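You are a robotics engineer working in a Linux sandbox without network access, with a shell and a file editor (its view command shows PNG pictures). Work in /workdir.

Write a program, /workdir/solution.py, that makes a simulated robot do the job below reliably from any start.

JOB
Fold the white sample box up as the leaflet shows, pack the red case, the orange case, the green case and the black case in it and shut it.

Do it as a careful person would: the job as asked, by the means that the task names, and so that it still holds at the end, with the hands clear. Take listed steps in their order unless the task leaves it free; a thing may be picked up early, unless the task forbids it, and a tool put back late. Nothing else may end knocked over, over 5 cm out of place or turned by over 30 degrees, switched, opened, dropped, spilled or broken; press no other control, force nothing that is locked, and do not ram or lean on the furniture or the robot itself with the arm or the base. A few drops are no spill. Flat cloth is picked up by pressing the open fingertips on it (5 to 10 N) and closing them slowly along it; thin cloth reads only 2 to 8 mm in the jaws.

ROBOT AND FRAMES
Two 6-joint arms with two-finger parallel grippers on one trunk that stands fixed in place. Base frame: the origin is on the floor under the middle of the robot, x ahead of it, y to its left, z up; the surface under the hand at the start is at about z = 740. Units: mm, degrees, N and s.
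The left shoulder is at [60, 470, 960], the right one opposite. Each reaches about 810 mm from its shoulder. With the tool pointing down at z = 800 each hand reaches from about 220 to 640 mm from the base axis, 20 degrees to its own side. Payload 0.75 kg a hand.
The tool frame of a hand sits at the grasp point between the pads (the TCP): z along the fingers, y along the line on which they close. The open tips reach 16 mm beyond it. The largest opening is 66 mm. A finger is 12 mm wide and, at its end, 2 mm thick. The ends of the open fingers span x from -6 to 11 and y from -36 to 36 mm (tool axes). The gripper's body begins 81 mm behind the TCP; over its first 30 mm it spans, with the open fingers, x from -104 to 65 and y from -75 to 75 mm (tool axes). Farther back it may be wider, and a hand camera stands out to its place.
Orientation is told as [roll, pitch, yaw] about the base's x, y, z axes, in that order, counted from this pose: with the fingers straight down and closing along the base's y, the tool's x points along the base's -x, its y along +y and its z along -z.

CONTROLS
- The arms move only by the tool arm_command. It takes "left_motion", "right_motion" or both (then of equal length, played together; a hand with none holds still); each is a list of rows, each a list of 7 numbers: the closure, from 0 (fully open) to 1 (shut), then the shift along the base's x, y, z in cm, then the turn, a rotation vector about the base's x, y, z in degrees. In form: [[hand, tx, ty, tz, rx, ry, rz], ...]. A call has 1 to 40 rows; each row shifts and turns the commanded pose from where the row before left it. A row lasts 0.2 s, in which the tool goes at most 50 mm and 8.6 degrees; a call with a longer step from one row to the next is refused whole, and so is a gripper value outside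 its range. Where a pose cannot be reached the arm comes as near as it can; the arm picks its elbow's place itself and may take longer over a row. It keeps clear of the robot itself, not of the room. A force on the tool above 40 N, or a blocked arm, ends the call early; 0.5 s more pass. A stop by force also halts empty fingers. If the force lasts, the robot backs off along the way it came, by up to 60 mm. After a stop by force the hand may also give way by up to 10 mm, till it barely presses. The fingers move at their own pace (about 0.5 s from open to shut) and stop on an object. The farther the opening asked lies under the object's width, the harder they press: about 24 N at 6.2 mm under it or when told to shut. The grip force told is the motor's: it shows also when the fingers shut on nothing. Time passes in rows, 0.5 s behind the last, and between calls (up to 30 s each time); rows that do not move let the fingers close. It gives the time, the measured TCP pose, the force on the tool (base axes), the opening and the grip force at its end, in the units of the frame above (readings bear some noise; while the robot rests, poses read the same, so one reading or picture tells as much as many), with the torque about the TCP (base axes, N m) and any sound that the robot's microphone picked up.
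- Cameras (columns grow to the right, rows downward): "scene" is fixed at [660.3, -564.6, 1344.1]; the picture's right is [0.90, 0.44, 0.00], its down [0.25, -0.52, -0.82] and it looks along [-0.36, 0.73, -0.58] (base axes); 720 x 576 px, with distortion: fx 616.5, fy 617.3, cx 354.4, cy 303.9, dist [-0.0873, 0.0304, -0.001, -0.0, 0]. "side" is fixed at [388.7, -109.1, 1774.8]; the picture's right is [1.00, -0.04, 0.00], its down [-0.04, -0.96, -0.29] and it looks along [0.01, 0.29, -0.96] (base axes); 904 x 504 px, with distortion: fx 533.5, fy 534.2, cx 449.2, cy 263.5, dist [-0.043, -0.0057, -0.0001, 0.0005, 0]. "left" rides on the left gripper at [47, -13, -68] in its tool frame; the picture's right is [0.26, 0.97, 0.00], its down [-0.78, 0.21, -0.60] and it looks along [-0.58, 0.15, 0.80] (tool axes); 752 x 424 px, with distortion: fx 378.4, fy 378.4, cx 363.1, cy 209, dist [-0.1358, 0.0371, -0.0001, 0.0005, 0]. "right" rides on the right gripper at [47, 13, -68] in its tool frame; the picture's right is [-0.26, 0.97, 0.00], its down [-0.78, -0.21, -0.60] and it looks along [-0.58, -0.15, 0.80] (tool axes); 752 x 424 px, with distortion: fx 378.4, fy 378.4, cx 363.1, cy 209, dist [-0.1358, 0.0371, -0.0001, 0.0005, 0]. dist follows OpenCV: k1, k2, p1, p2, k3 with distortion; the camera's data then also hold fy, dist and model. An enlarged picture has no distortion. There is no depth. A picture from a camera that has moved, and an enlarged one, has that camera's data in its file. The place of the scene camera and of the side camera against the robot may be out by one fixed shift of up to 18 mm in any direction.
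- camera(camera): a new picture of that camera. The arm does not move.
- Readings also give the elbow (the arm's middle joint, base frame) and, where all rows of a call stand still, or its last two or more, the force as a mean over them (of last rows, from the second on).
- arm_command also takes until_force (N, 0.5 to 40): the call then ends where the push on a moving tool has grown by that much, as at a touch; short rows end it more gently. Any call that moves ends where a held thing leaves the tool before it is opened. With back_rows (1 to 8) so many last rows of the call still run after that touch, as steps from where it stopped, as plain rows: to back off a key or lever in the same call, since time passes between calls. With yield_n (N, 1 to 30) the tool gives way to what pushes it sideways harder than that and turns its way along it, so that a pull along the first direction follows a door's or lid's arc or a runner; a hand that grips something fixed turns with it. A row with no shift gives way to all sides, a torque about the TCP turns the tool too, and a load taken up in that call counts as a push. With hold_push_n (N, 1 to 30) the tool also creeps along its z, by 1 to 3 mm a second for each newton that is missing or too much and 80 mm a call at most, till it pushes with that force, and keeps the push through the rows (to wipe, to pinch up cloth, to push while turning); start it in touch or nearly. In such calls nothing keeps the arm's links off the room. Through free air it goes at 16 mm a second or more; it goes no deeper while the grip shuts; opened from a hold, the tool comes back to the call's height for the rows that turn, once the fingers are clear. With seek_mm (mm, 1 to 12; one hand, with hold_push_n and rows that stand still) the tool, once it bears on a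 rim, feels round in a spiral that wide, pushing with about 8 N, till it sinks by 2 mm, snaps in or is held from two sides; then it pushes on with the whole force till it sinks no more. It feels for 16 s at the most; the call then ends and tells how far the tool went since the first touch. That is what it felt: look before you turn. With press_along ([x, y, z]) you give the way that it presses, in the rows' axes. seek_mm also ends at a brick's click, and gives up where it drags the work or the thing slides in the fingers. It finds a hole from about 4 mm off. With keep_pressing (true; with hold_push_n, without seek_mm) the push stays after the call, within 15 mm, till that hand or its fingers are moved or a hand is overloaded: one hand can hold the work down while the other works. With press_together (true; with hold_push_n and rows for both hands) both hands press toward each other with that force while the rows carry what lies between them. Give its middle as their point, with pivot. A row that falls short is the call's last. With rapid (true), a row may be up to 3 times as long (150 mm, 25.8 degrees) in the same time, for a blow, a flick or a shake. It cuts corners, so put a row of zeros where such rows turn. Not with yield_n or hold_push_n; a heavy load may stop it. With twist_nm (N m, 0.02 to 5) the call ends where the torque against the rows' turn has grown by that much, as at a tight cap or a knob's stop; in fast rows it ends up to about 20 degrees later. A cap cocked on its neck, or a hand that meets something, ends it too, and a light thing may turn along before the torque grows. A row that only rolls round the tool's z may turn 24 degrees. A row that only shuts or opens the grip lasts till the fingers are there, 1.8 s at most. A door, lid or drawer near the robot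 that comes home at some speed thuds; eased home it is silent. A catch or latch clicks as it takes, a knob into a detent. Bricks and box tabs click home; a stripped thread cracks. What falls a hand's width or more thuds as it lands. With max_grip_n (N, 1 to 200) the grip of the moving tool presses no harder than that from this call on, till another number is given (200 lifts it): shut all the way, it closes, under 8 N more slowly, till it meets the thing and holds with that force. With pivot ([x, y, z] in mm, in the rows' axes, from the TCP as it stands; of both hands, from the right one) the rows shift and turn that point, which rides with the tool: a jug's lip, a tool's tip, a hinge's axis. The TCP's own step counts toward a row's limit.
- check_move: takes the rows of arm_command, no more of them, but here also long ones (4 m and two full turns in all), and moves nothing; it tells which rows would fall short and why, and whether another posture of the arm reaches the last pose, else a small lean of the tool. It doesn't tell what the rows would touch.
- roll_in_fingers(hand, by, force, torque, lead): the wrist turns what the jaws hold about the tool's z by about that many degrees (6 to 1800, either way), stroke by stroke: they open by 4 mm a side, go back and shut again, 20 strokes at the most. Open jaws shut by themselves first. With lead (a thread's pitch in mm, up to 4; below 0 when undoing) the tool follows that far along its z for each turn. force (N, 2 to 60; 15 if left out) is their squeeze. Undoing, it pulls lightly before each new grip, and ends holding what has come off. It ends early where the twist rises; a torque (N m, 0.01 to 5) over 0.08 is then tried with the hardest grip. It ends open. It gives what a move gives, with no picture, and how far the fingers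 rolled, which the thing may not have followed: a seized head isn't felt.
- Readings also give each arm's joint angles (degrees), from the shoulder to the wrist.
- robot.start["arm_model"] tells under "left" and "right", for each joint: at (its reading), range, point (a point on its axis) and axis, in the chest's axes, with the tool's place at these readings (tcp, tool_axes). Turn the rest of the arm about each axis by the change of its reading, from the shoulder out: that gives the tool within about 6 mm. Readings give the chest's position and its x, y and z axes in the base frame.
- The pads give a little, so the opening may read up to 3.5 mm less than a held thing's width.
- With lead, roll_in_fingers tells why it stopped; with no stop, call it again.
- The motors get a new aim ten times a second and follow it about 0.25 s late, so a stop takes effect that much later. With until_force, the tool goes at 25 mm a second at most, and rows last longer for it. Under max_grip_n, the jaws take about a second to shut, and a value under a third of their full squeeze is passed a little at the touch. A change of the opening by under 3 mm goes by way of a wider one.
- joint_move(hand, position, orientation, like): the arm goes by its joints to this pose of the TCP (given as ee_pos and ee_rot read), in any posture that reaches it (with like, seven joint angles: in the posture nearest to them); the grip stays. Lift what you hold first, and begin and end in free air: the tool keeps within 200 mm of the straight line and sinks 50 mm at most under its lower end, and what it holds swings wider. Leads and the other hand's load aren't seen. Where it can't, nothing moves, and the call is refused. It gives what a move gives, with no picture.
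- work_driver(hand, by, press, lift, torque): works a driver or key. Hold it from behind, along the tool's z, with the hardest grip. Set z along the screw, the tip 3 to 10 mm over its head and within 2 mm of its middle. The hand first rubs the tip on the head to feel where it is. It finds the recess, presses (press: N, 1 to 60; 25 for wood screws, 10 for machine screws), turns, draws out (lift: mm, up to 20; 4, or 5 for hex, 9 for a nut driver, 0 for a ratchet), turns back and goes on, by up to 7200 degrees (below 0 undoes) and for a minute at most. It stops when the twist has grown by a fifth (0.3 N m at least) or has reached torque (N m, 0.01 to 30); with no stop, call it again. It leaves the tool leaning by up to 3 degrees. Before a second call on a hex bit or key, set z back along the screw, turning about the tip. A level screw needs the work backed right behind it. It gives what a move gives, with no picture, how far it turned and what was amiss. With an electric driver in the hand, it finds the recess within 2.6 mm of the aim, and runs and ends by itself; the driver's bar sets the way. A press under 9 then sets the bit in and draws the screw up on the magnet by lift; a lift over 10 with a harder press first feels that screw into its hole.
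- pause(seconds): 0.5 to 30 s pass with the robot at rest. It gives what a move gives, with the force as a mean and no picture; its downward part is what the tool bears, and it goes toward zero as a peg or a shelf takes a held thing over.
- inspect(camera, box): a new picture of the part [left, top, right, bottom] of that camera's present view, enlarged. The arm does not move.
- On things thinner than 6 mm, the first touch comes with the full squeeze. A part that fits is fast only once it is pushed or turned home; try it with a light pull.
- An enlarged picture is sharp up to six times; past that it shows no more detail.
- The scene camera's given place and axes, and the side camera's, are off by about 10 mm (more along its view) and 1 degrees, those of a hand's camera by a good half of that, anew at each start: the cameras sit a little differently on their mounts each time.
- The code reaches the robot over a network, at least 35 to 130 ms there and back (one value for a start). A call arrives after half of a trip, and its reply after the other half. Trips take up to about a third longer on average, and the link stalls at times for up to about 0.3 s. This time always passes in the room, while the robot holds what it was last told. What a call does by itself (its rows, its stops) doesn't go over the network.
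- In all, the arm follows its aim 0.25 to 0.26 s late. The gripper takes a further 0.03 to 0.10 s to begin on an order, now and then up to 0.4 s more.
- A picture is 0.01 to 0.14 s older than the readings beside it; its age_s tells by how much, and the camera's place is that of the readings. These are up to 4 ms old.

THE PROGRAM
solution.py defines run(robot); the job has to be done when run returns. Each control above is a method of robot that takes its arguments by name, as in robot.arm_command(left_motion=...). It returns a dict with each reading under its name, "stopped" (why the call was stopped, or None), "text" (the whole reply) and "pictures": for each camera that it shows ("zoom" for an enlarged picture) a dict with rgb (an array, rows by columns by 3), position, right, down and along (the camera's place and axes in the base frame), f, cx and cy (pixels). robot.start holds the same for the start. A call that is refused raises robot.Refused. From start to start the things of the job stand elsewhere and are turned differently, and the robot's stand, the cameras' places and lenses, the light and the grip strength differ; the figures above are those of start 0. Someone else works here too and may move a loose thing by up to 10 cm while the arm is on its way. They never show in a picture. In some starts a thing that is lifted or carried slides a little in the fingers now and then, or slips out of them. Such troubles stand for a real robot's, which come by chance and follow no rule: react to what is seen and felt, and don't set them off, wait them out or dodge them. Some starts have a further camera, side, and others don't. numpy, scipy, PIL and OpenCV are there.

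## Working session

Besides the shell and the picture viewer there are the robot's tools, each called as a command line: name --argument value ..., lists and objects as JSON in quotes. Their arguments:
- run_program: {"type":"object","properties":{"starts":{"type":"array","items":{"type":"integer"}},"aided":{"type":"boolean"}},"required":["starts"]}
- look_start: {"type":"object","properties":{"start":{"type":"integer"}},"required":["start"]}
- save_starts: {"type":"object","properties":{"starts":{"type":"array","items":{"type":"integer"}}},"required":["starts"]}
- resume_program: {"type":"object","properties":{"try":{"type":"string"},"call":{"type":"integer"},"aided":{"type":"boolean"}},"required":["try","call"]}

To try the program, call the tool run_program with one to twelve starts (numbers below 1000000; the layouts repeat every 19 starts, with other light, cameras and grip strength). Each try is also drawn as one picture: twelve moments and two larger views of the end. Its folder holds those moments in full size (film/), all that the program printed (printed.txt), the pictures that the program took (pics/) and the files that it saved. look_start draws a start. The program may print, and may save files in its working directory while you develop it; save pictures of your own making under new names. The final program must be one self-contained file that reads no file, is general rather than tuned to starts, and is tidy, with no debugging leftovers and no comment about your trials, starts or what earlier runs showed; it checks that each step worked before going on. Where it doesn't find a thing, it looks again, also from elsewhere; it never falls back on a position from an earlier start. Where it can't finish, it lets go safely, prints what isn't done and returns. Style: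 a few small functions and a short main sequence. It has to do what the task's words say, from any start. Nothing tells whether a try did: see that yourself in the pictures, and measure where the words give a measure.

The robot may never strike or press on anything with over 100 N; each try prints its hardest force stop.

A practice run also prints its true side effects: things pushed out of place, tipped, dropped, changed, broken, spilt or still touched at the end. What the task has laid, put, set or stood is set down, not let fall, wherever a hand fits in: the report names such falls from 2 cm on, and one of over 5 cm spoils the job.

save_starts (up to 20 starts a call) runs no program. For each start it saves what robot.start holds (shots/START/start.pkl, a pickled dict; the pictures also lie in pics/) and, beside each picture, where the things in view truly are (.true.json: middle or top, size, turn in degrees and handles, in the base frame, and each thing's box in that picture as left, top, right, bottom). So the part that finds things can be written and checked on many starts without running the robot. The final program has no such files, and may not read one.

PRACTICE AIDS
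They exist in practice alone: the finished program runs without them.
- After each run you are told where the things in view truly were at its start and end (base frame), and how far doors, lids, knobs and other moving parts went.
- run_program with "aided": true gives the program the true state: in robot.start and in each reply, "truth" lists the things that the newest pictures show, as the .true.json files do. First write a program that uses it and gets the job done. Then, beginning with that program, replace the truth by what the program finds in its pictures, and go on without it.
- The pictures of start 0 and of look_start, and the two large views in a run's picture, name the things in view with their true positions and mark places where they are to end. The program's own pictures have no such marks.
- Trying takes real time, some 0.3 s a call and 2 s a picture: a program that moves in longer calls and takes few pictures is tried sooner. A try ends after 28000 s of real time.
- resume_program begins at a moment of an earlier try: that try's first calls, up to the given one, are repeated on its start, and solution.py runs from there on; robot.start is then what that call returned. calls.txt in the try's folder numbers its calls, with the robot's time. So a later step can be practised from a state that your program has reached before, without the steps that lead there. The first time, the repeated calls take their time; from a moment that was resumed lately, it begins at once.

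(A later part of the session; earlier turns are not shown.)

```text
truly, at the start (base frame, mm): white sample box middle [395.0, 187.0, 741.0], turned 58.0 degrees; case middle [609.0, 96.0, 748.0], turned -73.0 degrees; white sample box inside top [394.0, 188.0, 743.0], turned 58.0 degrees; case middle [322.0, 13.0, 748.0], turned -127.0 degrees; case middle [440.0, -96.0, 748.0], turned -160.0 degrees; case middle [579.0, -37.0, 748.0], turned 42.0 degrees; white sample box back wall middle [318.0, 234.0, 741.0], turned to -0.0 degrees (shut 90.0, open 0.0); white sample box right side middle [452.0, 279.0, 741.0], turned to 0.0 degrees (shut 90.0, open 0.0); white sample box right back ear middle [375.0, 326.0, 741.0], turned to 0.0 degrees (shut 90.0, open 0.0); white sample box left side middle [339.0, 95.0, 741.0], turned to 0.0 degrees (shut 90.0, open 0.0); white sample box left back ear middle [262.0, 142.0, 741.0], turned to 0.0 degrees (shut 90.0, open 0.0); white sample box lid middle [245.0, 279.0, 741.0], turned to 0.0 degrees (shut 90.0, open 0.0); white sample box front wall middle [473.0, 140.0, 741.0], turned to -0.0 degrees (shut 90.0, open 0.0); white sample box wall top middle [494.0, 127.0, 741.0], turned to -0.0 degrees (shut 90.0, open 0.0); white sample box right lid wing middle [294.0, 364.0, 741.0], turned to 0.0 degrees (shut 90.0, open 0.0); white sample box left lid wing middle [192.0, 197.0, 741.0], turned to 0.0 degrees (shut 90.0, open 0.0)
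truly, at the end (base frame, mm): white sample box middle [484.0, 27.0, 742.0], turned 18.0 degrees; case middle [445.0, -10.0, 751.0], turned -74.0 degrees; white sample box inside top [483.0, 28.0, 743.0], turned 18.0 degrees; case middle [532.0, 9.0, 751.0], turned 106.0 degrees; case middle [449.0, 40.0, 751.0], turned 107.0 degrees; case middle [515.0, 60.0, 751.0], turned -72.0 degrees; box leaflet middle [510.0, 627.0, 873.0], turned -45.0 degrees; white sample box lid flap middle [411.0, 252.0, 758.0], turned to 99.9 degrees (shut 90.0, open 0.0); white sample box left lid wing middle [351.0, 172.0, 758.0], turned to 89.2 degrees (shut 90.0, open 0.0); white sample box right lid wing middle [507.0, 222.0, 758.0], turned to 90.2 degrees (shut 90.0, open 0.0); white sample box lid middle [430.0, 194.0, 741.0], turned to 0.0 degrees (shut 90.0, open 0.0); white sample box left front ear middle [444.0, -73.0, 766.0], turned to 51.9 degrees (shut 90.0, open 0.0); white sample box back wall middle [456.0, 113.0, 741.0], turned to -0.0 degrees (shut 90.0, open 0.0); white sample box left back ear middle [395.0, 79.0, 766.0], turned to 60.7 degrees (shut 90.0, open 0.0); white sample box right back ear middle [524.0, 121.0, 765.0], turned to 61.2 degrees (shut 90.0, open 0.0); white sample box inner wall middle [527.0, -107.0, 742.0], turned to 0.5 degrees (shut 90.0, open 0.0)
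truly, parts that move: white sample box back wall turns from 90 (shut) to 0 (open) degrees: -0 at the start, -0.5 to 1 on the way, -0 at the end; white sample box right side turns from 90 (shut) to 0 (open) degrees: 0 at the start, 0 to 142.9 on the way, 84 at the end; white sample box right back ear turns from 90 (shut) to 0 (open) degrees: 0 at the start, -18.2 to 122.2 on the way, 61.2 at the end; white sample box left side turns from 90 (shut) to 0 (open) degrees: 0 at the start, 0 to 147 on the way, 81.2 at the end; white sample box left back ear turns from 90 (shut) to 0 (open) degrees: 0 at the start, -29.8 to 118.1 on the way, 60.7 at the end; white sample box lid turns from 90 (shut) to 0 (open) degrees: 0 at the start, -0.3 to 0.3 on the way, 0 at the end; white sample box front wall turns from 90 (shut) to 0 (open) degrees: -0 at the start, -0 to 0.8 on the way, 0.1 at the end; white sample box wall top turns from 90 (shut) to 0 (open) degrees: -0 at the start, -0 to 0.5 on the way, 0.2 at the end

start 42: the program ran to its end; ended at 516 s after 277 calls; force stops 0; side effects: none; picture: runs/066_start42/film.png
truly, at the start (base frame, mm): white sample box middle [361.0, 115.0, 741.0], turned 35.0 degrees; case middle [580.0, -141.0, 748.0], turned 160.0 degrees; white sample box inside top [360.0, 117.0, 743.0], turned 35.0 degrees; case middle [544.0, -23.0, 748.0], turned 53.0 degrees; case middle [506.0, -97.0, 748.0], turned 97.0 degrees; case middle [625.0, 75.0, 748.0], turned 104.0 degrees; white sample box right side middle [450.0, 177.0, 741.0], turned to 0.0 degrees (shut 90.0, open 0.0); white sample box back wall middle [309.0, 190.0, 741.0], turned to -0.0 degrees (shut 90.0, open 0.0); white sample box right back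 ear middle [398.0, 251.0, 741.0], turned to 0.0 degrees (shut 90.0, open 0.0); white sample box front wall middle [413.0, 41.0, 741.0], turned to -0.0 degrees (shut 90.0, open 0.0); white sample box right front ear middle [503.0, 101.0, 741.0], turned to -0.0 degrees (shut 90.0, open 0.0); white sample box wall top middle [427.0, 20.0, 741.0], turned to -0.0 degrees (shut 90.0, open 0.0); white sample box left side middle [272.0, 54.0, 741.0], turned to 0.0 degrees (shut 90.0, open 0.0); white sample box inner wall middle [441.0, 0.0, 741.0], turned to 0.0 degrees (shut 90.0, open 0.0); white sample box left front ear middle [325.0, -22.0, 741.0], turned to -0.0 degrees (shut 90.0, open 0.0); white sample box left back ear middle [221.0, 128.0, 741.0], turned to 0.0 degrees (shut 90.0, open 0.0)
truly, at the end (base frame, mm): white sample box middle [373.0, 200.0, 741.0], turned 34.0 degrees; case middle [345.0, 167.0, 751.0], turned 125.0 degrees; white sample box inside top [372.0, 202.0, 743.0], turned 34.0 degrees; case middle [415.0, 199.0, 751.0], turned -56.0 degrees; case middle [351.0, 0.0, 763.0], turned -142.0 degrees; case middle [625.0, 75.0, 748.0], turned 104.0 degrees; white sample box right lid wing middle [355.0, 404.0, 742.0], turned to 0.2 degrees (shut 90.0, open 0.0); white sample box lid middle [275.0, 347.0, 742.0], turned to -0.1 degrees (shut 90.0, open 0.0); white sample box lid flap middle [230.0, 414.0, 741.0], turned to 0.0 degrees (shut 90.0, open 0.0); white sample box right back ear middle [388.0, 302.0, 767.0], turned to 65.3 degrees (shut 90.0, open 0.0); white sample box back wall middle [322.0, 276.0, 742.0], turned to 0.1 degrees (shut 90.0, open 0.0); white sample box left back ear middle [273.0, 225.0, 767.0], turned to 65.3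 degrees (shut 90.0, open 0.0); white sample box left lid wing middle [192.0, 295.0, 742.0], turned to 0.1 degrees (shut 90.0, open 0.0); white sample box right side middle [449.0, 251.0, 763.0], turned to 77.6 degrees (shut 90.0, open 0.0); box leaflet middle [599.0, 419.0, 873.0], turned -42.0 degrees; white sample box left side middle [297.0, 150.0, 763.0], turned to 79.1 degrees (shut 90.0, open 0.0)
truly, parts that move: white sample box right side turns from 90 (shut) to 0 (open) degrees: 0 at the start, 0 to 137.5 on the way, 77.6 at the end; white sample box back wall turns from 90 (shut) to 0 (open) degrees: -0 at the start, -0.2 to 0.2 on the way, 0.1 at the end; white sample box right back ear turns from 90 (shut) to 0 (open) degrees: 0 at the start, -6.8 to 127.1 on the way, 65.3 at the end; white sample box front wall turns from 90 (shut) to 0 (open) degrees: -0 at the start, -0 to 1 on the way, 0.5 at the end; white sample box right front ear turns from 90 (shut) to 0 (open) degrees: -0 at the start, -6.8 to 113.4 on the way, 57.9 at the end; white sample box wall top turns from 90 (shut) to 0 (open) degrees: -0 at the start, -0.1 to 0.1 on the way, 0.1 at the end; white sample box left side turns from 90 (shut) to 0 (open) degrees: 0 at the start, 0 to 141.4 on the way, 79.1 at the end; white sample box inner wall turns from 90 (shut) to 0 (open) degrees: 0 at the start, 0 to 1.4 on the way, 0.8 at the end

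start 44: the program ran to its end; ended at 1201 s after 688 calls; force stops 3, the hardest at 50 N; side effects: none; picture: runs/066_start44/film.png
truly, at the start (base frame, mm): white sample box middle [390.0, 14.0, 741.0], turned -5.0 degrees; case middle [427.0, -227.0, 748.0], turned -140.0 degrees; white sample box inside top [390.0, 16.0, 743.0], turned -5.0 degrees; case middle [335.0, -212.0, 748.0], turned 93.0 degrees; case middle [512.0, -283.0, 748.0], turned 143.0 degrees; case middle [295.0, -300.0, 748.0], turned 108.0 degrees; white sample box left side middle [282.0, 24.0, 741.0], turned to 0.0 degrees (shut 90.0, open 0.0); white sample box back wall middle [398.0, 104.0, 741.0], turned to -0.0 degrees (shut 90.0, open 0.0); white sample box left back ear middle [291.0, 113.0, 741.0], turned to 0.0 degrees (shut 90.0, open 0.0); white sample box front wall middle [382.0, -76.0, 741.0], turned to -0.0 degrees (shut 90.0, open 0.0); white sample box left front ear middle [274.0, -69.0, 741.0], turned to -0.0 degrees (shut 90.0, open 0.0); white sample box wall top middle [380.0, -101.0, 741.0], turned to -0.0 degrees (shut 90.0, open 0.0); white sample box inner wall middle [377.0, -126.0, 741.0], turned to 0.0 degrees (shut 90.0, open 0.0); white sample box right side middle [498.0, 4.0, 741.0], turned to 0.0 degrees (shut 90.0, open 0.0); white sample box right back ear middle [506.0, 94.0, 741.0], turned to 0.0 degrees (shut 90.0, open 0.0); white sample box lid middle [406.0, 189.0, 741.0], turned to 0.0 degrees (shut 90.0, open 0.0)
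truly, at the end (base frame, mm): white sample box middle [510.0, -13.0, 741.0], turned 30.0 degrees; case middle [492.0, -46.0, 751.0], turned -153.0 degrees; white sample box inside top [510.0, -11.0, 743.0], turned 30.0 degrees; case middle [553.0, -9.0, 751.0], turned -148.0 degrees; case middle [466.0, 1.0, 751.0], turned 119.0 degrees; case middle [520.0, 39.0, 751.0], turned 119.0 degrees; white sample box lid flap middle [395.0, 190.0, 782.0], turned to 95.5 degrees (shut 90.0, open 0.0); white sample box right lid wing middle [496.0, 181.0, 771.0], turned to 86.0 degrees (shut 90.0, open 0.0); white sample box lid middle [424.0, 139.0, 755.0], turned to 5.0 degrees (shut 90.0, open 0.0); white sample box left lid wing middle [350.0, 98.0, 771.0], turned to 81.2 degrees (shut 90.0, open 0.0); white sample box left front ear middle [487.0, -123.0, 769.0], turned to 47.7 degrees (shut 90.0, open 0.0); white sample box left side middle [429.0, -59.0, 762.0], turned to 70.2 degrees (shut 90.0, open 0.0); white sample box inner wall middle [580.0, -135.0, 742.0], turned to 0.2 degrees (shut 90.0, open 0.0); white sample box back wall middle [465.0, 66.0, 743.0], turned to 4.3 degrees (shut 90.0, open 0.0); white sample box right back ear middle [532.0, 87.0, 766.0], turned to 64.8 degrees (shut 90.0, open 0.0)
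truly, parts that move: white sample box left side turns from 90 (shut) to 0 (open) degrees: 0 at the start, 0 to 135.4 on the way, 70.2 at the end; white sample box back wall turns from 90 (shut) to 0 (open) degrees: -0 at the start, -0.2 to 22.6 on the way, 4.3 at the end; white sample box left back ear turns from 90 (shut) to 0 (open) degrees: 0 at the start, -2.2 to 120.7 on the way, 62.3 at the end; white sample box front wall turns from 90 (shut) to 0 (open) degrees: -0 at the start, -0.1 to 7.6 on the way, 0.4 at the end; white sample box left front ear turns from 90 (shut) to 0 (open) degrees: -0 at the start, -2.2 to 124.2 on the way, 47.7 at the end; white sample box wall top turns from 90 (shut) to 0 (open) degrees: -0 at the start, -0.1 to 0.5 on the way, 0.4 at the end; white sample box inner wall turns from 90 (shut) to 0 (open) degrees: 0 at the start, 0 to 0.3 on the way, 0.2 at the end; white sample box right side turns from 90 (shut) to 0 (open) degrees: 0 at the start, 0 to 138.4 on the way, 81.3 at the end

start 56: the program ran to its end; ended at 908 s after 523 calls; force stops 1, the hardest at 40 N; side effects: none; picture: runs/066_start56/film.png
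truly, at the start (base frame, mm): white sample box middle [404.0, 214.0, 741.0], turned 31.0 degrees; case middle [617.0, 96.0, 748.0], turned -80.0 degrees; white sample box inside top [403.0, 216.0, 743.0], turned 31.0 degrees; case middle [542.0, -77.0, 748.0], turned 33.0 degrees; case middle [657.0, -128.0, 748.0], turned 2.0 degrees; case middle [413.0, -58.0, 748.0], turned -4.0 degrees; white sample box right side middle [496.0, 271.0, 741.0], turned to 0.0 degrees (shut 90.0, open 0.0); white sample box right back ear middle [449.0, 347.0, 741.0], turned to 0.0 degrees (shut 90.0, open 0.0); white sample box back wall middle [356.0, 292.0, 741.0], turned to -0.0 degrees (shut 90.0, open 0.0); white sample box right front ear middle [544.0, 191.0, 741.0], turned to -0.0 degrees (shut 90.0, open 0.0); white sample box front wall middle [451.0, 137.0, 741.0], turned to -0.0 degrees (shut 90.0, open 0.0); box leaflet middle [628.0, 419.0, 873.0], turned -51.0 degrees; white sample box wall top middle [464.0, 116.0, 741.0], turned to -0.0 degrees (shut 90.0, open 0.0); white sample box left front ear middle [360.0, 79.0, 741.0], turned to -0.0 degrees (shut 90.0, open 0.0); white sample box right lid wing middle [394.0, 418.0, 741.0], turned to 0.0 degrees (shut 90.0, open 0.0); white sample box inner wall middle [477.0, 95.0, 741.0], turned to 0.0 degrees (shut 90.0, open 0.0)
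truly, at the end (base frame, mm): white sample box middle [499.0, 11.0, 741.0], turned 26.0 degrees; case middle [477.0, -21.0, 751.0], turned -63.0 degrees; white sample box inside top [498.0, 12.0, 743.0], turned 26.0 degrees; case middle [541.0, 1.0, 751.0], turned 28.0 degrees; case middle [456.0, 28.0, 751.0], turned 28.0 degrees; case middle [517.0, 56.0, 751.0], turned 113.0 degrees; white sample box lid flap middle [396.0, 225.0, 758.0], turned to 98.9 degrees (shut 90.0, open 0.0); box leaflet middle [628.0, 419.0, 873.0], turned -51.0 degrees; white sample box right lid wing middle [496.0, 208.0, 758.0], turned to 86.9 degrees (shut 90.0, open 0.0); white sample box lid middle [422.0, 170.0, 741.0], turned to -0.0 degrees (shut 90.0, open 0.0); white sample box left lid wing middle [345.0, 136.0, 757.0], turned to 82.2 degrees (shut 90.0, open 0.0); white sample box left front ear middle [473.0, -90.0, 766.0], turned to 58.7 degrees (shut 90.0, open 0.0); white sample box back wall middle [460.0, 93.0, 741.0], turned to 0.0 degrees (shut 90.0, open 0.0); white sample box right back ear middle [529.0, 110.0, 767.0], turned to 64.2 degrees (shut 90.0, open 0.0); white sample box left back ear middle [405.0, 50.0, 766.0], turned to 65.0 degrees (shut 90.0, open 0.0); white sample box inner wall middle [560.0, -115.0, 742.0], turned to 0.1 degrees (shut 90.0, open 0.0)
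truly, parts that move: white sample box right side turns from 90 (shut) to 0 (open) degrees: 0 at the start, -0.2 to 142.2 on the way, 77.6 at the end; white sample box right back ear turns from 90 (shut) to 0 (open) degrees: 0 at the start, -17.7 to 126.8 on the way, 64.2 at the end; white sample box back wall turns from 90 (shut) to 0 (open) degrees: -0 at the start, -0.1 to 1.3 on the way, 0 at the end; white sample box right front ear turns from 90 (shut) to 0 (open) degrees: -0 at the start, -17.7 to 122.7 on the way, 61.9 at the end; white sample box front wall turns from 90 (shut) to 0 (open) degrees: -0 at the start, -0 to 0.8 on the way, 0.1 at the end; white sample box wall top turns from 90 (shut) to 0 (open) degrees: -0 at the start, -0.1 to 0.6 on the way, 0.3 at the end; white sample box left front ear turns from 90 (shut) to 0 (open) degrees: -0 at the start, -13.2 to 121.8 on the way, 58.7 at the end; white sample box right lid wing turns from 90 (shut) to 0 (open) degrees: 0 at the start, 0 to 149.8 on the way, 86.9 at the end
```

```bash
cd /workdir; for s in 2 4 30 37; do echo == $s; grep -v "look\|land\|part\|held" runs/066_start$s/log.txt | awk '/station/{c++} c>=2' | cut -c1-230 | head -32; done
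```

```text
== 2
[195 396s] station [360. 160.] 45.0
[195 396s] bring [ -7.1 -55.3   0.    0.    0.  -22.1]
[214 427s] calibrated 5 [ 0.1 -0.1 -0.4 -1.6 -0.6  0.1  0.   0.1 -0.1 -0.1 -2.7  4.2 -0.6 -2.6 -0.   0.3  0.2]
[218 438s] pin tip [13.2 33.2  4.5] err [1.2 1.5 0.3] f [10. -8. 13.] w 7.2 0.1
[218 438s] lift (3.8, 1, 50, 0, 15) (np.float64(2.7504260265186517e-14), np.float64(17.951009890579897))
[224 449s] pl2 tip [ -15.5 -170.8   -2.1] err [ -0.5 -26.1  -3.1] f [ 10. -10.  16.] w 0.0 26.2
[226 449s] snap pl2 T(366 164 741 y46 t0) s+=82 s-=83 fe+=56 fe-=61 be+=58 be-=59 rim=2 in=17
[227 451s]    !! stopped in row 4 (left hand): the force on the tool passed its limit at 40 N (the readings are from after the stop); the commanded pose is now the measured one
[227 451s] FAIL the right arm was stopped in row 4 (left hand): the force on the tool passed its limit at 40 N (the readings are from after the stop); the commanded pose is now the measured one
[236 467s] CHEAT  ['front ear-', 'front ear+'] T(363 173 742 y47 t0) s+=80 s-=83 fe+=56 fe-=61 be+=57 be-=59 rim=2 in=17
[238 470s] pz tip [-18.8  17.5 158.3] err [ -9.9 -18.3  19.1] f [ 11. -11.  -0.] w 66.0 0.1
[240 470s] snap pz T(363 173 742 y47 t0) s+=80 s-=83 fe+=56 fe-=61 be+=57 be-=59 rim=2 in=17
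[243 478s] pin tip [11.4 36.5  9.5] err [-0.6  4.9  5.4] f [-1.  1.  3.] w 9.2 0.1
[243 478s] lift (3.8, 1, 50, 0, 15) (np.float64(-1.1127254160983), np.float64(19.43918024627042))
[248 488s]    !! stopped in row 6 (right hand): the force on the tool passed its limit at 40 N (the readings are from after the stop); the commanded pose is now the measured one
[248 488s] FAIL the right arm was stopped in row 6 (right hand): the force on the tool passed its limit at 40 N (the readings are from after the stop); the commanded pose is now the measured one
[257 504s] CHEAT  ['front ear-', 'front ear+', 'inner'] T(363 173 741 y47 t0) s+=80 s-=83 fe+=56 fe-=61 be+=52 be-=59 rim=2 in=17
[259 508s] pz tip [-23.1  16.  165.1] err [-13.4 -19.9  26.2] f [ 11. -11.   0.] w 66.2 0.1
[261 508s] snap pz T(363 173 741 y47 t0) s+=80 s-=83 fe+=56 fe-=61 be+=52 be-=59 rim=2 in=17
[264 515s] pin tip [11.4 36.9 14.3] err [-0.6  5.2 10.1] f [ 1. -2.  3.] w 10.1 0.0
[264 515s] lift (3.8, 1, 50, 0, 15) (np.float64(-2.2246377007455482), np.float64(25.745544347156788))
[270 527s]    !! stopped in row 7 (right hand): the force on the tool passed its limit at 40 N (the readings are from after the stop); the commanded pose is now the measured one
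[270 527s] FAIL the right arm was stopped in row 7 (right hand): the force on the tool passed its limit at 40 N (the readings are from after the stop); the commanded pose is now the measured one
[279 543s] CHEAT  ['front ear+', 'inner', 'rim'] T(363 173 741 y47 t0) s+=80 s-=83 fe+=56 fe-=61 be+=52 be-=59 rim=2 in=17
[281 546s] pz tip [-24.2  16.  166.6] err [-14.7 -19.5  27.4] f [ 11. -10.   0.] w 66.0 0.1
[283 546s] snap pz T(363 173 741 y47 t0) s+=80 s-=83 fe+=56 fe-=61 be+=52 be-=59 rim=2 in=17
[286 553s] pin tip [10.8 36.4 17.7] err [-1.2  4.7 13.5] f [ 1. -1.  2.] w 10.6 0.0
[286 553s] lift (3.8, 1, 50, 0, 15) (np.float64(-1.3977466735912856), np.float64(22.7655217047457))
[292 565s]    !! stopped in row 7 (right hand): the force on the tool passed its limit at 40 N (the readings are from after the stop); the commanded pose is now the measured one
[292 565s] FAIL the right arm was stopped in row 7 (right hand): the force on the tool passed its limit at 40 N (the readings are from after the stop); the commanded pose is now the measured one
[301 580s] CHEAT  ['front ear-', 'front ear+'] T(363 173 741 y47 t0) s+=80 s-=83 fe+=56 fe-=61 be+=52 be-=59 rim=2 in=17
[303 584s] pz tip [-25.6  17.6 172.3] err [-16.4 -18.7  33. ] f [ 10. -12.  -1.] w 66.2 0.1
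== 4
[206 402s] station [380. 160.] 25.000000000000004
[206 402s] bring [ -5.6 -30.7   0.    0.    0.   -3.3]
[225 434s] calibrated 5 [-0.1 -0.3  0.5  1.1  1.6  1.7 -0.   0.1  0.3  0.6  0.3  4.2  4.3  4.2 -0.  -0.3  0.1]
[229 444s] pin tip [16.6 20.3  4.7] err [  4.6 -11.3   0.5] f [ 8. -7. 16.] w 6.5 0.0
[229 444s] lift (3.8, 1, 50, 0, 15) (np.float64(-5.993988650997027e-14), np.float64(21.888648845038))
[235 455s]    !! stopped in row 6 (right hand): the force on the tool passed its limit at 40 N (the readings are from after the stop); the commanded pose is now the measured one
[235 455s] FAIL the right arm was stopped in row 6 (right hand): the force on the tool passed its limit at 40 N (the readings are from after the stop); the commanded pose is now the measured one
[244 466s] CHEAT  ['front ear+'] T(392 159 742 y27 t0) s+=86 s-=82 fe+=62 fe-=62 be+=66 be-=66 rim=22
[246 471s] pz tip [-20.8  19.9 182.1] err [  9.7 -15.3  25.5] f [ 1.  0. -8.] w 65.9 0.1
[248 471s] snap pz T(392 159 742 y27 t0) s+=86 s-=82 fe+=62 fe-=62 be+=66 be-=66 rim=22
[251 478s] pin tip [21.5 21.8  5.6] err [ 9.5 -9.8  1.5] f [ 2. -2.  6.] w 9.2 0.0
[251 478s] lift (3.8, 1, 50, 0, 15) (np.float64(-0.03290716748194633), np.float64(21.691685479629044))
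[257 488s]    !! stopped in row 6 (right hand): the force on the tool passed its limit at 40 N (the readings are from after the stop); the commanded pose is now the measured one
[257 488s] FAIL the right arm was stopped in row 6 (right hand): the force on the tool passed its limit at 40 N (the readings are from after the stop); the commanded pose is now the measured one
[266 499s] CHEAT  ['front ear+'] T(392 161 741 y28 t0) s+=86 s-=82 fe+=61 fe-=62 be+=55 be-=66 rim=22
[268 505s] pz tip [-13.8  12.3 184.8] err [ 15.3 -23.5  28.2] f [ 0. -0. -8.] w 65.9 0.0
[270 505s] snap pz T(392 161 741 y28 t0) s+=86 s-=82 fe+=61 fe-=62 be+=55 be-=66 rim=22
[273 511s] pin tip [24.2 20.8  5.4] err [ 12.2 -10.8   1.2] f [ 3. -3.  5.] w 9.7 0.1
[273 511s] lift (3.8, 1, 50, 0, 15) (np.float64(0.011967059497390409), np.float64(22.04585315396396))
[278 521s]    !! stopped in row 6 (right hand): the force on the tool passed its limit at 40 N (the readings are from after the stop); the commanded pose is now the measured one
[278 521s] FAIL the right arm was stopped in row 6 (right hand): the force on the tool passed its limit at 40 N (the readings are from after the stop); the commanded pose is now the measured one
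[287 532s] CHEAT  ['front ear+'] T(392 163 741 y28 t0) s+=86 s-=82 fe+=61 fe-=62 be+=55 be-=66 rim=22
[289 538s] pz tip [-11.9   2.2 188.5] err [ 16.7 -33.5  31.9] f [ 2. -1. -7.] w 66.3 0.0
[291 538s] snap pz T(392 163 741 y28 t0) s+=86 s-=82 fe+=61 fe-=62 be+=55 be-=66 rim=22
[294 544s] pin tip [24.5 20.5  8. ] err [ 12.5 -11.1   3.9] f [ 2. -1.  4.] w 9.7 0.1
[294 544s] lift (3.8, 1, 50, 0, 15) (np.float64(-0.45206362414031265), np.float64(22.592161420332356))
[299 554s]    !! stopped in row 6 (right hand): the force on the tool passed its limit at 40 N (the readings are from after the stop); the commanded pose is now the measured one
[299 554s] FAIL the right arm was stopped in row 6 (right hand): the force on the tool passed its limit at 40 N (the readings are from after the stop); the commanded pose is now the measured one
[308 565s] CHEAT  ['front ear+'] T(393 164 741 y28 t0) s+=85 s-=82 fe+=61 fe-=62 be+=52 be-=66 rim=22
[310 571s] pz tip [ -9.2  -4.5 196.4] err [ 19.6 -39.7  39.7] f [ 2. -1. -7.] w 65.7 0.1
[312 571s] snap pz T(393 164 741 y28 t0) s+=85 s-=82 fe+=61 fe-=62 be+=52 be-=66 rim=22
[312 571s] ERR   File "solution.py", line 1365, in fold_tray     lock_front(world)     ~~~~~~~~~~^^^^^^^   File "solution.py", line 1355, in lock_front     raise Failed('the front wall does not lock') <run_path>.Failed: the front 
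== 30
[158 341s] station [400. 180.] 25.000000000000004
[158 341s] bring [ 20.6 -22.8   0.    0.    0.    5. ]
[177 374s] calibrated 5 [-0.1 -0.6 -0.7  0.3  0.3  0.9  0.1  0.1  0.3  0.3  1.3  1.7  3.  -4.5  0.4  0.5 -0.5]
[181 385s] pin tip [19.  24.8  4.4] err [ 7.  -6.8  0.2] f [ 8. -5. 12.] w 8.0 0.1
[181 385s] lift (3.9, 1, 35, 0, 15) (np.float64(-1.2111267686485179e-13), np.float64(13.201174243513945))
[187 396s] pl2 tip [ -13.2 -166.5    0.1] err [  1.8 -20.7  -0.9] f [-12. -26.  23.] w 0.0 18.1
[189 396s] snap pl2 T(406 182 741 y25 t0) s+=86 s-=84 fe+=68 fe-=63 be+=57 be-=62 rim=15 in=-1
[190 398s] pl4 tip [   4.9 -147.7   19.7] err [ 19.9 -36.7   4.7] f [-10. -31.  14.] w 0.0 17.7
[192 398s] snap pl4 T(410 191 741 y29 t0) s+=85 s-=84 fe+=68 fe-=63 be+=60 be-=62 rim=34 in=11
[193 400s] pl8 tip [ -8.7 -88.5  36.1] err [ 6.3 -3.5  8.4] f [-10. -22.   7.] w 0.0 18.2
[195 400s] snap pl8 T(411 192 741 y29 t0) s+=85 s-=85 fe+=73 fe-=72 be+=60 be-=62 F=13 rim=107 in=14
[196 402s] pl13 tip [-17.8 -47.8  36.1] err [-2.8 10.2  6. ] f [-10. -14.   4.] w 0.0 17.9
[198 402s] snap pl13 T(411 191 741 y29 t0) s+=85 s-=86 fe+=68 fe-=63 be+=59 be-=62 F=1 rim=58 in=6
[200 414s] pl end tip [ -12.6 -187.    76.1] err [ 2.4 -5.2  1.1] f [ 0.  2. -8.] w 0.0 18.1
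[202 414s] snap pl end T(411 190 741 y29 t0) s+=85 s-=86 fe+=68 fe-=51 be+=60 be-=62 rim=43 in=4
[202 414s] roll (np.float64(1.3368170900751863), -1, 30) 0 9
[204 420s] CHEAT ['front ear-'] T(410 190 741 y29 t0) s+=85 s-=86 fe+=68 fe-=51 be+=60 be-=62 rim=43 in=4
[207 428s] pr3 tip [-35.4 -60.3  60.4] err [2.6 1.1 1.3] f [-13. -16.   4.] w 11.7 0.1
[209 428s] snap pr3 T(410 190 741 y29 t0) s+=85 s-=86 fe+=68 fe-=51 be+=60 be-=62 rim=43 in=4
[210 431s] pr5 tip [-36.8 -68.6  42. ] err [ 1.2 -2.8 -3.8] f [3. 5. 5.] w 39.9 0.1
[212 431s] snap pr5 T(410 190 741 y29 t0) s+=85 s-=88 fe+=68 fe-=50 be+=60 be-=62 rim=43 in=4
[213 433s] pr6 tip [-34.8 -51.5  49.5] err [3.2 3.5 4.9] f [-5. -7.  5.] w 33.7 0.1
[215 433s] snap pr6 T(410 189 741 y29 t0) s+=85 s-=86 fe+=68 fe-=52 be+=60 be-=62 rim=43 in=4
[216 435s] pr7 tip [-34.5 -54.7  38.7] err [ 3.5 -0.8  1.8] f [-12. -22.   4.] w 31.7 0.0
[218 435s] snap pr7 T(410 189 741 y29 t0) s+=85 s-=86 fe+=68 fe-=52 be+=60 be-=62 rim=43 in=4
[229 454s] CHEAT  ['front ear-'] T(419 187 741 y29 t0) s+=80 s-=86 fe+=68 fe-=52 be+=58 be-=61 rim=44 in=4
[231 458s] pz tip [-25.3  31.9 141.2] err [ 1.3 -5.9 -0.6] f [ 12. -10.  -2.] w 66.0 0.1
[233 458s] snap pz T(419 187 741 y29 t0) s+=80 s-=86 fe+=68 fe-=52 be+=58 be-=61 rim=44 in=4
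[233 458s] bring [-15.9  -7.1   0.    0.    0.   -3.8]
[244 475s] pin tip [18.1 30.   4.2] err [ 6.1 -1.7  0.1] f [ 7. -3. 17.] w 8.3 0.1
[244 475s] lift (3.9, 1, 35, 0, 15) (np.float64(0.47307635742414433), np.float64(48.26768136114114))
[250 486s]    !! stopped in row 6 (right hand): the force on the tool passed its limit at 40 N (the readings are from after the stop); the commanded pose is now the measured one
== 37
[188 389s] station [380. 180.] 35.0
[188 389s] bring [ -8.8 -50.4   0.    0.    0.   -1.4]
[207 422s] calibrated 5 [  0.1  -0.1   0.   -1.7   1.9   1.7   0.    0.1   0.2   0.4   1.1   2.4   1.9 -10.1   0.3  -0.2  -0.4]
[211 432s] pin tip [14.1 22.7  4.3] err [ 2.1 -9.   0.2] f [11. -6. 12.] w 7.2 0.0
[211 432s] lift (3.8, 1, 50, 0, 15) (np.float64(-3.627914950040344e-13), np.float64(14.167955794396438))
[217 444s] pl2 tip [ -13.2 -167.1   -1.7] err [  1.8 -21.5  -2.7] f [ -7. -17.  15.] w 0.0 26.1
[219 444s] snap pl2 T(381 166 741 y35 t0) s+=83 s-=79 fe+=64 fe-=59 be+=65 be-=69 rim=15 in=-1
[220 446s] pl4 tip [  -2.3 -135.9   29. ] err [ 12.7 -24.9  14. ] f [ -2. -14.   4.] w 0.0 24.6
[222 446s] snap pl4 T(382 171 741 y38 t0) s+=83 s-=79 fe+=64 fe-=59 be+=65 be-=69 rim=64 in=14
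[223 448s] pl8 tip [-10.9 -94.3  29.2] err [ 4.1 -9.3  1.5] f [ 3. -9. -5.] w 0.0 25.1
[225 448s] snap pl8 T(382 171 741 y38 t0) s+=83 s-=80 fe+=78 fe-=80 be+=65 be-=69 F=13 rim=115 in=7
[226 450s] pl13 tip [-19.3 -48.7  29.8] err [-4.3  9.3 -0.3] f [-12. -18.   4.] w 0.0 24.8
[228 450s] snap pl13 T(382 171 741 y38 t0) s+=83 s-=81 fe+=65 fe-=59 be+=65 be-=69 F=1 rim=62
[230 461s] pl end tip [ -12.9 -189.1   74.2] err [ 2.1 -7.5 -0.8] f [ 4.  3. -8.] w 0.0 25.1
[232 461s] snap pl end T(382 171 741 y38 t0) s+=83 s-=81 fe+=65 fe-=59 be+=65 be-=69 rim=47 in=-2
[232 461s] roll (2.5, -1, 30) 0 9
[237 475s] pr3 tip [-37.3 -67.2  55.5] err [ 0.7 -5.7 -3.7] f [-12. -15.   4.] w 12.0 0.1
[239 475s] snap pr3 T(382 171 741 y38 t0) s+=83 s-=81 fe+=65 fe-=59 be+=65 be-=69 rim=47 in=-2
[240 478s] pr5 tip [-35.8 -74.7  43.5] err [ 2.2 -8.9 -2.3] f [1. 0. 5.] w 39.5 0.1
[242 478s] snap pr5 T(382 171 741 y38 t0) s+=83 s-=92 fe+=65 fe-=56 be+=65 be-=69 rim=47 in=-2
[243 479s] pr6 tip [-34.3 -62.6  44.3] err [ 3.8 -7.6 -0.3] f [ -8. -13.   7.] w 33.8 0.1
[245 479s] snap pr6 T(382 171 741 y38 t0) s+=83 s-=88 fe+=65 fe-=64 be+=65 be-=69 rim=47 in=-2
[246 481s] pr7 tip [-34.3 -63.3  38.4] err [ 3.7 -9.4  1.5] f [ -9. -17.   6.] w 32.6 0.1
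[248 481s] snap pr7 T(382 171 741 y38 t0) s+=83 s-=90 fe+=65 fe-=60 be+=65 be-=69 rim=47 in=-2
[259 497s] CHEAT  ['front ear-', 'rim'] T(384 164 741 y37 t0) s+=83 s-=87 fe+=65 fe-=47 be+=65 be-=69 rim=47 in=-1
[261 504s] pz tip [-26.8  38.3 158.6] err [-11.1  -8.7   8.2] f [ 0.  1. -8.] w 66.0 0.0
[263 504s] snap pz T(384 164 741 y37 t0) s+=83 s-=87 fe+=65 fe-=47 be+=65 be-=69 in=-1
[266 510s] pin tip [17.1 24.4  4.4] err [ 5.1 -7.3  0.3] f [ 8. -8. 11.] w 7.4 0.0
[266 510s] lift (3.8, 1, 50, 0, 15) (np.float64(7.085728788346797), np.float64(62.273235801066335))
[272 522s] pl2 tip [ -13.6 -145.9   -2.1] err [  1.4 -29.7  -3.1] f [ -7. -25.  20.] w 0.0 23.4
[274 522s] snap pl2 T(386 168 741 y38 t0) s+=90 s-=87 fe+=65 fe-=47 be+=61 be-=69 rim=66 in=2
[275 524s] pl4 tip [ -13.8 -119.7   13. ] err [ 1.2 -8.7 -2. ] f [-0. -4. -7.] w 0.0 24.5
```

```bash
cd /workdir && for s in 42; do echo == $s; grep -v "look s\|look l\|look r\|land\|part\|held" runs/066_start$s/log.txt | awk '/carry/{c++} c>=1' | cut -c1-200 | tail -22; done;  for s in 40 44 56; do echo == $s; grep -v "look s\|look l\|look r\|land\|part\|held\|!!" runs/066_start$s/log.txt | awk '/fold wing/{c++} c>=1' | cut -c1-170 | sed 's/: the force on.*//' | tail -42; done
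```

```text
== 42
[164 350s] calibrated 5 [-0.2 -0.3 -0.   1.1  1.5  1.2  0.   0.1  0.4  0.4  1.  -1.7  1.4 -6.2 -0.2 -0.  -0.3]
[173 361s]   grip 45.2 29.1
[178 368s]   put 45.2 31.3 [ 0.3 -0.1  3.1]
[180 371s] carry red left [350.   0.] tilt 0 [346.1 167. ]
[188 384s]   grip 44.9 25.9
[193 390s]   put 44.9 26.0 [ 3.6 -3.8  2.6]
[199 396s] carry orange right [544.  -24.3] tilt 25 [350.   0.]
[202 403s] close look orange [-4.8  2.1  0.   0.   0.   0. ]
[205 406s]   grip 44.7 24.9
[210 413s]   put 44.7 24.9 [1.4 0.1 0.7]
[212 416s] carry orange left [350.   0.] tilt 0 [416.8 196.5]
[215 423s] close look orange [ 8.5 -3.7  0.   0.   0.  -0.3]
[220 429s]   grip 45.0 25.1
[225 436s]   put 45.1 24.6 [2.3 0.  6.6]
[231 443s] carry green right [506.9 -88. ] tilt 0 [350.   0.]
[234 451s] close look green [-6.4 -8.2  0.   0.   0.   1.1]
[240 458s]   grip 44.8 25.0
[244 467s]   put 45.0 24.2 [ 0.1 -2.6 -3.4]
[246 469s] carry green left [350.   0.] tilt 0 [386. 244.]
[249 478s] close look green [  5.9  -6.2   0.    0.    0.  179.3]
[254 484s]   grip 37.6 1.7
[277 516s] ERR   File "solution.py", line 1501, in pack_case     seek(world, packer, colour)     ~~~~^^^^^^^^^^^^^^^^^^^^^^^   File "solution.py", line 1494, in seek     raise Failed(f'the {colour} ca
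== 40
[432 704s] fold wing+ 77 1
[436 717s]   sweep [ -1.2 -32.5   0.6] 14.9 0.1 d -39
[441 735s] fold wing- 0 -1
[453 757s] fold wing- 32 -1
[465 780s] fold wing- 76 -1
[469 793s]   sweep [  6.7 -31.5   0.7] 13.7 0.0 d -39
[474 810s] fold flap 0 1
[484 829s] FAIL the left arm was stopped in row 3 (left hand)
[488 835s] fold flap 31 1
[495 851s] FAIL the left arm was stopped in row 28 (left hand)
[499 857s] bring [-23.8  33.1   0.    0.    0.    2.5]
[507 868s] fold flap 36 1
[516 890s] fold flap 78 1
[520 903s]   sweep [ -4.2 -44.7   0.4] 12.0 0.0 d -40
[525 922s] bring [-18.8  35.1   0.    0.    0.   -2.6]
[537 940s] anchor tip [-66.1 -66.2  42.9] err [-2.1 -0.5 -5.1] f [3. 2. 9.] w 6.4 0.1
[539 940s] snap anchor T(485 27 741 y18 t0) s+=84 s-=84 fe+=60 fe-=62 be+=61 be-=61
[543 952s] lift tip [-82.7 119.9 104.6] err [-0.9 -5.5 -0.8] f [-10.  13.  -1.] w 0.0 21.0
[545 952s] snap lift T(484 27 742 y18 t0) s-=85 fe+=60 fe-=58 be-=61 w-=89
[548 961s] there tip [ 39.1 235.7 117.3] err [24.1 -1.3 11.9] f [2. 0. 4.] w 66.0 0.1
[550 961s] snap there T(484 27 742 y18 t0) s-=86 fe+=60 fe-=56 be-=61 w+=90 flap=100
[551 965s] o2 tip [ 38.4 149.5 144.9] err [23.4 -8.  27.6] f [-1.  0. -9.] w 66.0 0.1
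[553 965s] snap o2 T(484 27 742 y18 t0) s-=86 fe+=60 fe-=55 be+=61 be-=61 w+=90
[554 968s] o5 tip [ 21.5   7.5 170.7] err [ 6.5 -7.4 16.6] f [-13.   9.   2.] w 66.0 0.0
[556 968s] snap o5 T(484 27 742 y18 t0) s+=84 s-=87 fe+=60 fe-=55 be+=61 be-=61
[557 969s] o7 tip [ 17.5 -38.3 133. ] err [ 2.5 -5.2 12.6] f [-14.  11.   2.] w 66.0 0.1
[559 969s] snap o7 T(484 27 742 y18 t0) s+=84 s-=87 fe+=60 fe-=54 be+=61 be-=61
[562 976s] h0 tip [ 15.7 -45.3 114.7] err [ 0.7 -3.6 10.3] f [-18.  13.   0.] w 66.0 0.1
[564 976s] snap h0 T(484 27 742 y18 t0) s+=84 s-=81 fe+=60 fe-=52 be+=61 be-=61
[565 977s] h1 tip [ 12.  -51.7  93.5] err [-3.  -2.6  7.9] f [-19.  16.   2.] w 66.0 0.1
[567 977s] snap h1 T(484 27 742 y18 t0) s+=84 s-=81 fe+=60 fe-=52 be+=61 be-=61
[568 979s] h2 tip [ 11.7 -55.   76.7] err [-3.3 -0.3  6.1] f [-18.  18.   2.] w 66.0 0.0
[570 979s] snap h2 T(484 27 742 y18 t0) s+=84 s-=81 fe+=60 fe-=52 be+=61 be-=61
[571 980s] h3 tip [ 11.4 -58.5  66.1] err [-3.6  1.1  5. ] f [-20.  18.   2.] w 66.0 0.1
[573 980s] snap h3 T(484 27 742 y18 t0) s+=84 s-=81 fe+=60 fe-=52 be+=61 be-=61
[574 982s] h4 tip [  5.6 -47.4  35.6] err [ -9.4  14.2 -25.5] f [-3.  4.  4.] w 66.0 0.1
[576 982s] snap h4 T(484 27 742 y18 t0) s+=84 s-=81 fe+=60 fe-=52 be+=61 be-=61
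[578 988s] up tip [ -0.6 -49.9 153.3] err [-6.2 -2.5 27.7] f [-0.  1. -7.] w 66.0 0.1
[580 988s] snap up T(484 27 742 y18 t0) s+=84 s-=81 fe+=60 fe-=52 be+=61 be-=61
[581 992s] end tip [ -6.3 425.3 235.1] err [26.3 -1.6 26.6] f [11. -2.  2.] w 66.0 0.0
[583 992s] snap end T(484 27 742 y18 t0) fe-=52 be+=61 be-=61 w+=90 w-=89 flap=100
[583 992s] END
== 44
[496 856s] fold wing- 58 -1
[500 868s]   sweep [  5.1 -28.2   1.4] 14.7 0.0 d -39
[505 884s] fold flap 0 1
[517 904s] fold flap 8 1
[529 926s] fold flap 18 1
[541 949s] fold flap 19 1
[553 972s] fold flap 20 1
[565 993s] fold flap 19 1
[578 1016s] bring [ 11.  -28.5   0.    0.    0.   13.7]
[586 1028s] fold flap 20 1
[598 1052s] fold flap 20 1
[609 1072s] fold flap 26 1
[620 1094s] fold flap 32 1
[629 1113s] fold flap 71 1
[633 1126s]   sweep [ -0.6 -26.6   2.3] 12.3 0.0 d -40
[642 1150s] anchor tip [-67.8 -69.1  38.5] err [-3.8 -3.4 -9.5] f [0. 1. 6.] w 6.0 0.0
[644 1150s] snap anchor T(496 20 741 y29 t0) s-=80 fe+=69 fe-=61 w+=86 w-=81 flap=95
[648 1161s] lift tip [-83.  134.3 105.4] err [-1.2  8.9 -0. ] f [-14.  18.  -1.] w 1.9 32.9
[650 1161s] snap lift T(493 25 752 y29 t8) s-=71 fe-=42 be-=62 F=8 bk=23 lid=22 w-=90 flap=95
[653 1169s] there tip [  4.1 229.1 115.5] err [-10.9  -7.9  10.1] f [ 3. -2.  6.] w 66.1 0.1
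[655 1169s] snap there T(493 23 741 y30 t0) s-=70 fe+=69 fe-=28 be-=62 lid=4 w+=86 flap=95
[656 1173s] o2 tip [  0.8 150.9 120.8] err [-14.1  -6.7   3.4] f [ -0.   2. -10.] w 66.1 0.0
[658 1173s] snap o2 T(510 -13 741 y30 t0) s-=70 fe-=48 be-=62 lid=5 w+=86 w-=81 flap=96
[659 1176s] o5 tip [ 10.5  13.  159.8] err [-4.5 -1.9  5.7] f [-14.  11.   0.] w 66.1 0.1
[661 1176s] snap o5 T(510 -13 741 y30 t0) s+=81 s-=70 fe+=69 fe-=48 be+=65 be-=62 bk=4
[662 1178s] o7 tip [  9.5 -34.4 121.1] err [-5.5 -1.3  0.7] f [-15.  13.   3.] w 66.1 0.1
[664 1178s] snap o7 T(510 -13 741 y30 t0) s+=81 s-=70 fe+=69 fe-=48 be+=65 be-=62 bk=4
[667 1185s] h0 tip [ 12.2 -43.7 105. ] err [-2.8 -1.9  0.6] f [-17.  14.   2.] w 66.1 0.1
[669 1185s] snap h0 T(510 -13 741 y30 t0) s+=81 s-=70 fe+=69 fe-=48 be+=65 be-=62 bk=4
[670 1186s] h1 tip [ 13.3 -49.2  85.8] err [-1.7 -0.1  0.3] f [-20.  18.   2.] w 66.1 0.0
[672 1186s] snap h1 T(510 -13 741 y30 t0) s+=81 s-=70 fe+=69 fe-=48 be+=65 be-=62 bk=4
[673 1188s] h2 tip [ 13.7 -53.5  69.3] err [-1.3  1.2 -1.4] f [-22.  18.   2.] w 66.1 0.1
[675 1188s] snap h2 T(510 -13 741 y30 t0) s+=81 s-=70 fe+=69 fe-=48 be+=65 be-=62 bk=4
[676 1189s] h3 tip [ 13.4 -58.2  58.7] err [-1.6  1.4 -2.4] f [-24.  21.   2.] w 66.1 0.1
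[678 1189s] snap h3 T(510 -13 741 y30 t0) s+=81 s-=70 fe+=69 fe-=48 be+=65 be-=62 bk=4
[679 1191s] h4 tip [ 11.1 -49.2  34.4] err [ -3.9  12.4 -26.6] f [-21.  19.   5.] w 65.8 0.0
[681 1191s] snap h4 T(510 -13 741 y30 t0) s+=81 s-=70 fe+=69 fe-=48 be+=65 be-=62 bk=4
[683 1197s] up tip [ 11.1 -47.  128.9] err [0.1 2.2 4.4] f [11. -9. -4.] w 65.7 0.1
[685 1197s] snap up T(510 -13 741 y30 t0) s+=81 s-=70 fe+=69 fe-=48 be+=65 be-=62 bk=4
[686 1201s] end tip [ 29.1 442.  211.5] err [-0.1  5.1  3. ] f [11. -3.  2.] w 65.7 0.1
[688 1201s] snap end T(510 -13 741 y30 t0) s-=70 fe-=48 be+=65 bk=4 lid=5 w+=86 w-=81 flap=96
[688 1201s] END
== 56
[351 596s] fold wing+ 70 1
[355 608s]   sweep [ -4.6 -30.    0.9] 16.0 0.0 d -39
[360 623s] fold wing- 0 -1
[372 646s] fold wing- 11 -1
[383 668s] fold wing- 24 -1
[397 689s] fold wing- 37 -1
[409 711s] fold wing- 73 -1
[413 724s]   sweep [  2.9 -32.6   1. ] 15.3 0.1 d -39
[415 737s] FAIL the left arm was stopped in row 13 (left hand)
[419 740s] fold flap 0 1
[431 764s] fold flap 1 1
[445 787s] bring [-8.9 17.3  0.   0.   0.   7. ]
[453 798s] fold flap 25 1
[465 822s] fold flap 78 1
[469 835s]   sweep [ -9.4 -39.5   0.2] 13.8 0.0 d -40
[477 858s] anchor tip [-66.9 -67.3  38.7] err [-2.9 -1.6 -9.3] f [ 0. -1.  6.] w 5.8 0.4
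[479 858s] snap anchor T(494 17 741 y25 t0) s-=84 fe+=62 fe-=61 w+=87 w-=90 flap=99
[483 869s] lift tip [-94.8 126.9 117.1] err [-13.    1.4  11.7] f [-10.  16.  -1.] w 0.0 23.6
[485 869s] snap lift T(499 11 741 y26 t0) s-=84 fe+=62 fe-=60 be-=65 w-=82
[488 878s] there tip [ 15.  216.9 129.8] err [  0.  -20.1  24.4] f [ 3. -1.  5.] w 66.0 0.0
[490 878s] snap there T(499 11 741 y26 t0) s-=84 fe+=62 fe-=60 be-=65 w+=87 flap=99
[491 881s] o2 tip [  4.3 146.  129.9] err [-10.7 -11.6  12.5] f [-1.  2. -8.] w 66.0 0.1
[493 881s] snap o2 T(499 11 741 y26 t0) s-=84 fe+=62 fe-=60 be-=65 w+=87 flap=99
[494 884s] o5 tip [ -3.4  11.5 176.2] err [-18.4  -3.5  22.1] f [-14.   9.  -0.] w 66.0 0.1
[496 884s] snap o5 T(499 11 741 y26 t0) s+=78 s-=84 fe+=62 fe-=60 be+=64 be-=65
[497 886s] o7 tip [ -2.9 -39.1 139.7] err [-17.9  -6.1  19.3] f [-14.  12.   2.] w 66.0 0.0
[499 886s] snap o7 T(499 11 741 y26 t0) s+=78 s-=84 fe+=62 fe-=60 be+=64 be-=65
[502 892s] h0 tip [ -2.8 -46.8 120.7] err [-17.8  -5.   16.4] f [-16.  14.   1.] w 66.0 0.1
[504 892s] snap h0 T(499 11 741 y26 t0) s+=78 s-=82 fe+=62 fe-=59 be+=64 be-=65
[505 894s] h1 tip [ -2.  -52.8 101.1] err [-17.   -3.7  15.5] f [-19.  17.   2.] w 66.0 0.2
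[507 894s] snap h1 T(499 11 741 y26 t0) s+=78 s-=82 fe+=62 fe-=59 be+=64 be-=65
[508 895s] h2 tip [ -1.7 -57.3  84.5] err [-16.7  -2.6  13.9] f [-20.  17.   1.] w 66.0 0.1
[510 895s] snap h2 T(499 11 741 y26 t0) s+=78 s-=82 fe+=62 fe-=59 be+=64 be-=65
[511 896s] h3 tip [ -1.9 -61.3  75.2] err [-16.9  -1.7  14.1] f [-22.  20.   1.] w 66.0 0.1
[513 896s] snap h3 T(499 11 741 y26 t0) s+=78 s-=82 fe+=62 fe-=59 be+=64 be-=65
[514 898s] h4 tip [ -3.8 -52.1  46.9] err [-18.8   9.5 -14.2] f [-20.  20.   3.] w 66.0 0.0
[516 898s] snap h4 T(499 11 741 y26 t0) s+=78 s-=82 fe+=62 fe-=59 be+=64 be-=65
[518 904s] up tip [-25.7 -47.4 156.6] err [-21.9   4.7  19.7] f [-2.  2. -8.] w 66.0 0.0
[520 904s] snap up T(499 11 741 y26 t0) s+=78 s-=82 fe+=62 fe-=59 be+=64 be-=65
[521 908s] end tip [  7.6 432.2 209.1] err [-10.2  -3.6   0.6] f [12. -2.  2.] w 66.0 0.0
[523 908s] snap end T(499 11 741 y26 t0) fe-=59 be+=64 be-=65 w+=87 w-=82 flap=99
[523 908s] END
```

```bash
cd /workdir && sed -n '240,262p' runs/066_start42/calls.txt | cut -c1-260; ls runs/066_start42/pics | tail -22; grep -n "" runs/066_start42/log.txt | tail -22 | cut -c1-200
```

```text
240 457.8 s arm_command
241 463.6 s arm_command
242 464.6 s arm_command
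243 465.5 s arm_command
244 466.7 s arm_command
245 467.7 s arm_command
246 469.4 s arm_command
247 472.9 s arm_command
248 478.2 s arm_command
249 478.3 s camera
250 479.4 s arm_command
251 480.2 s arm_command
252 481.5 s arm_command
253 482.3 s arm_command
254 483.7 s arm_command
255 484.5 s arm_command
256 486.1 s arm_command
257 490.0 s arm_command
258 490.1 s camera
259 491.3 s arm_command
260 491.4 s camera
261 493.4 s arm_command
262 493.5 s camera
289_left.json
289_left.png
298_left.json
298_left.png
300_left.json
300_left.png
302_scene.json
302_scene.png
303_side.json
303_side.png
305_left.json
305_left.png
307_left.json
307_left.png
309_left.json
309_left.png
312_right.json
312_right.png
314_right.json
314_right.png
316_right.json
316_right.png
105:[183 378s] close look red [ 8.9 -9.5  0.   0.   0.  -0.7]
106:[188 384s]   grip 44.9 25.9
107:[193 390s]   put 44.9 26.0 [ 3.6 -3.8  2.6]
108:[197 395s] look left 0.79 E(375 198 y33)  | T(373 200 741 y34 t0) s+=78 s-=79 fe+=58 fe-=60 be+=65 be-=65
109:[199 396s] carry orange right [544.  -24.3] tilt 25 [350.   0.]
110:[202 403s] close look orange [-4.8  2.1  0.   0.   0.   0. ]
111:[205 406s]   grip 44.7 24.9
112:[210 413s]   put 44.7 24.9 [1.4 0.1 0.7]
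113:[212 416s] carry orange left [350.   0.] tilt 0 [416.8 196.5]
114:[215 423s] close look orange [ 8.5 -3.7  0.   0.   0.  -0.3]
115:[220 429s]   grip 45.0 25.1
116:[225 436s]   put 45.1 24.6 [2.3 0.  6.6]
117:[229 442s] look left 0.80 E(375 199 y33)  | T(373 200 741 y34 t0) s+=78 s-=79 fe+=58 fe-=60 be+=65 be-=65
118:[231 443s] carry green right [506.9 -88. ] tilt 0 [350.   0.]
119:[234 451s] close look green [-6.4 -8.2  0.   0.   0.   1.1]
120:[240 458s]   grip 44.8 25.0
121:[244 467s]   put 45.0 24.2 [ 0.1 -2.6 -3.4]
122:[246 469s] carry green left [350.   0.] tilt 0 [386. 244.]
123:[249 478s] close look green [  5.9  -6.2   0.    0.    0.  179.3]
124:[254 484s]   grip 37.6 1.7
125:[258 490s] look left 0.79 E(375 199 y33)  | T(373 200 741 y34 t0) s+=78 s-=79 fe+=58 fe-=60 be+=65 be-=65
126:[277 516s] ERR   File "solution.py", line 1501, in pack_case     seek(world, packer, colour)     ~~~~^^^^^^^^^^^^^^^^^^^^^^^   File "solution.py", line 1494, in seek     raise Failed(f'the {colour
```

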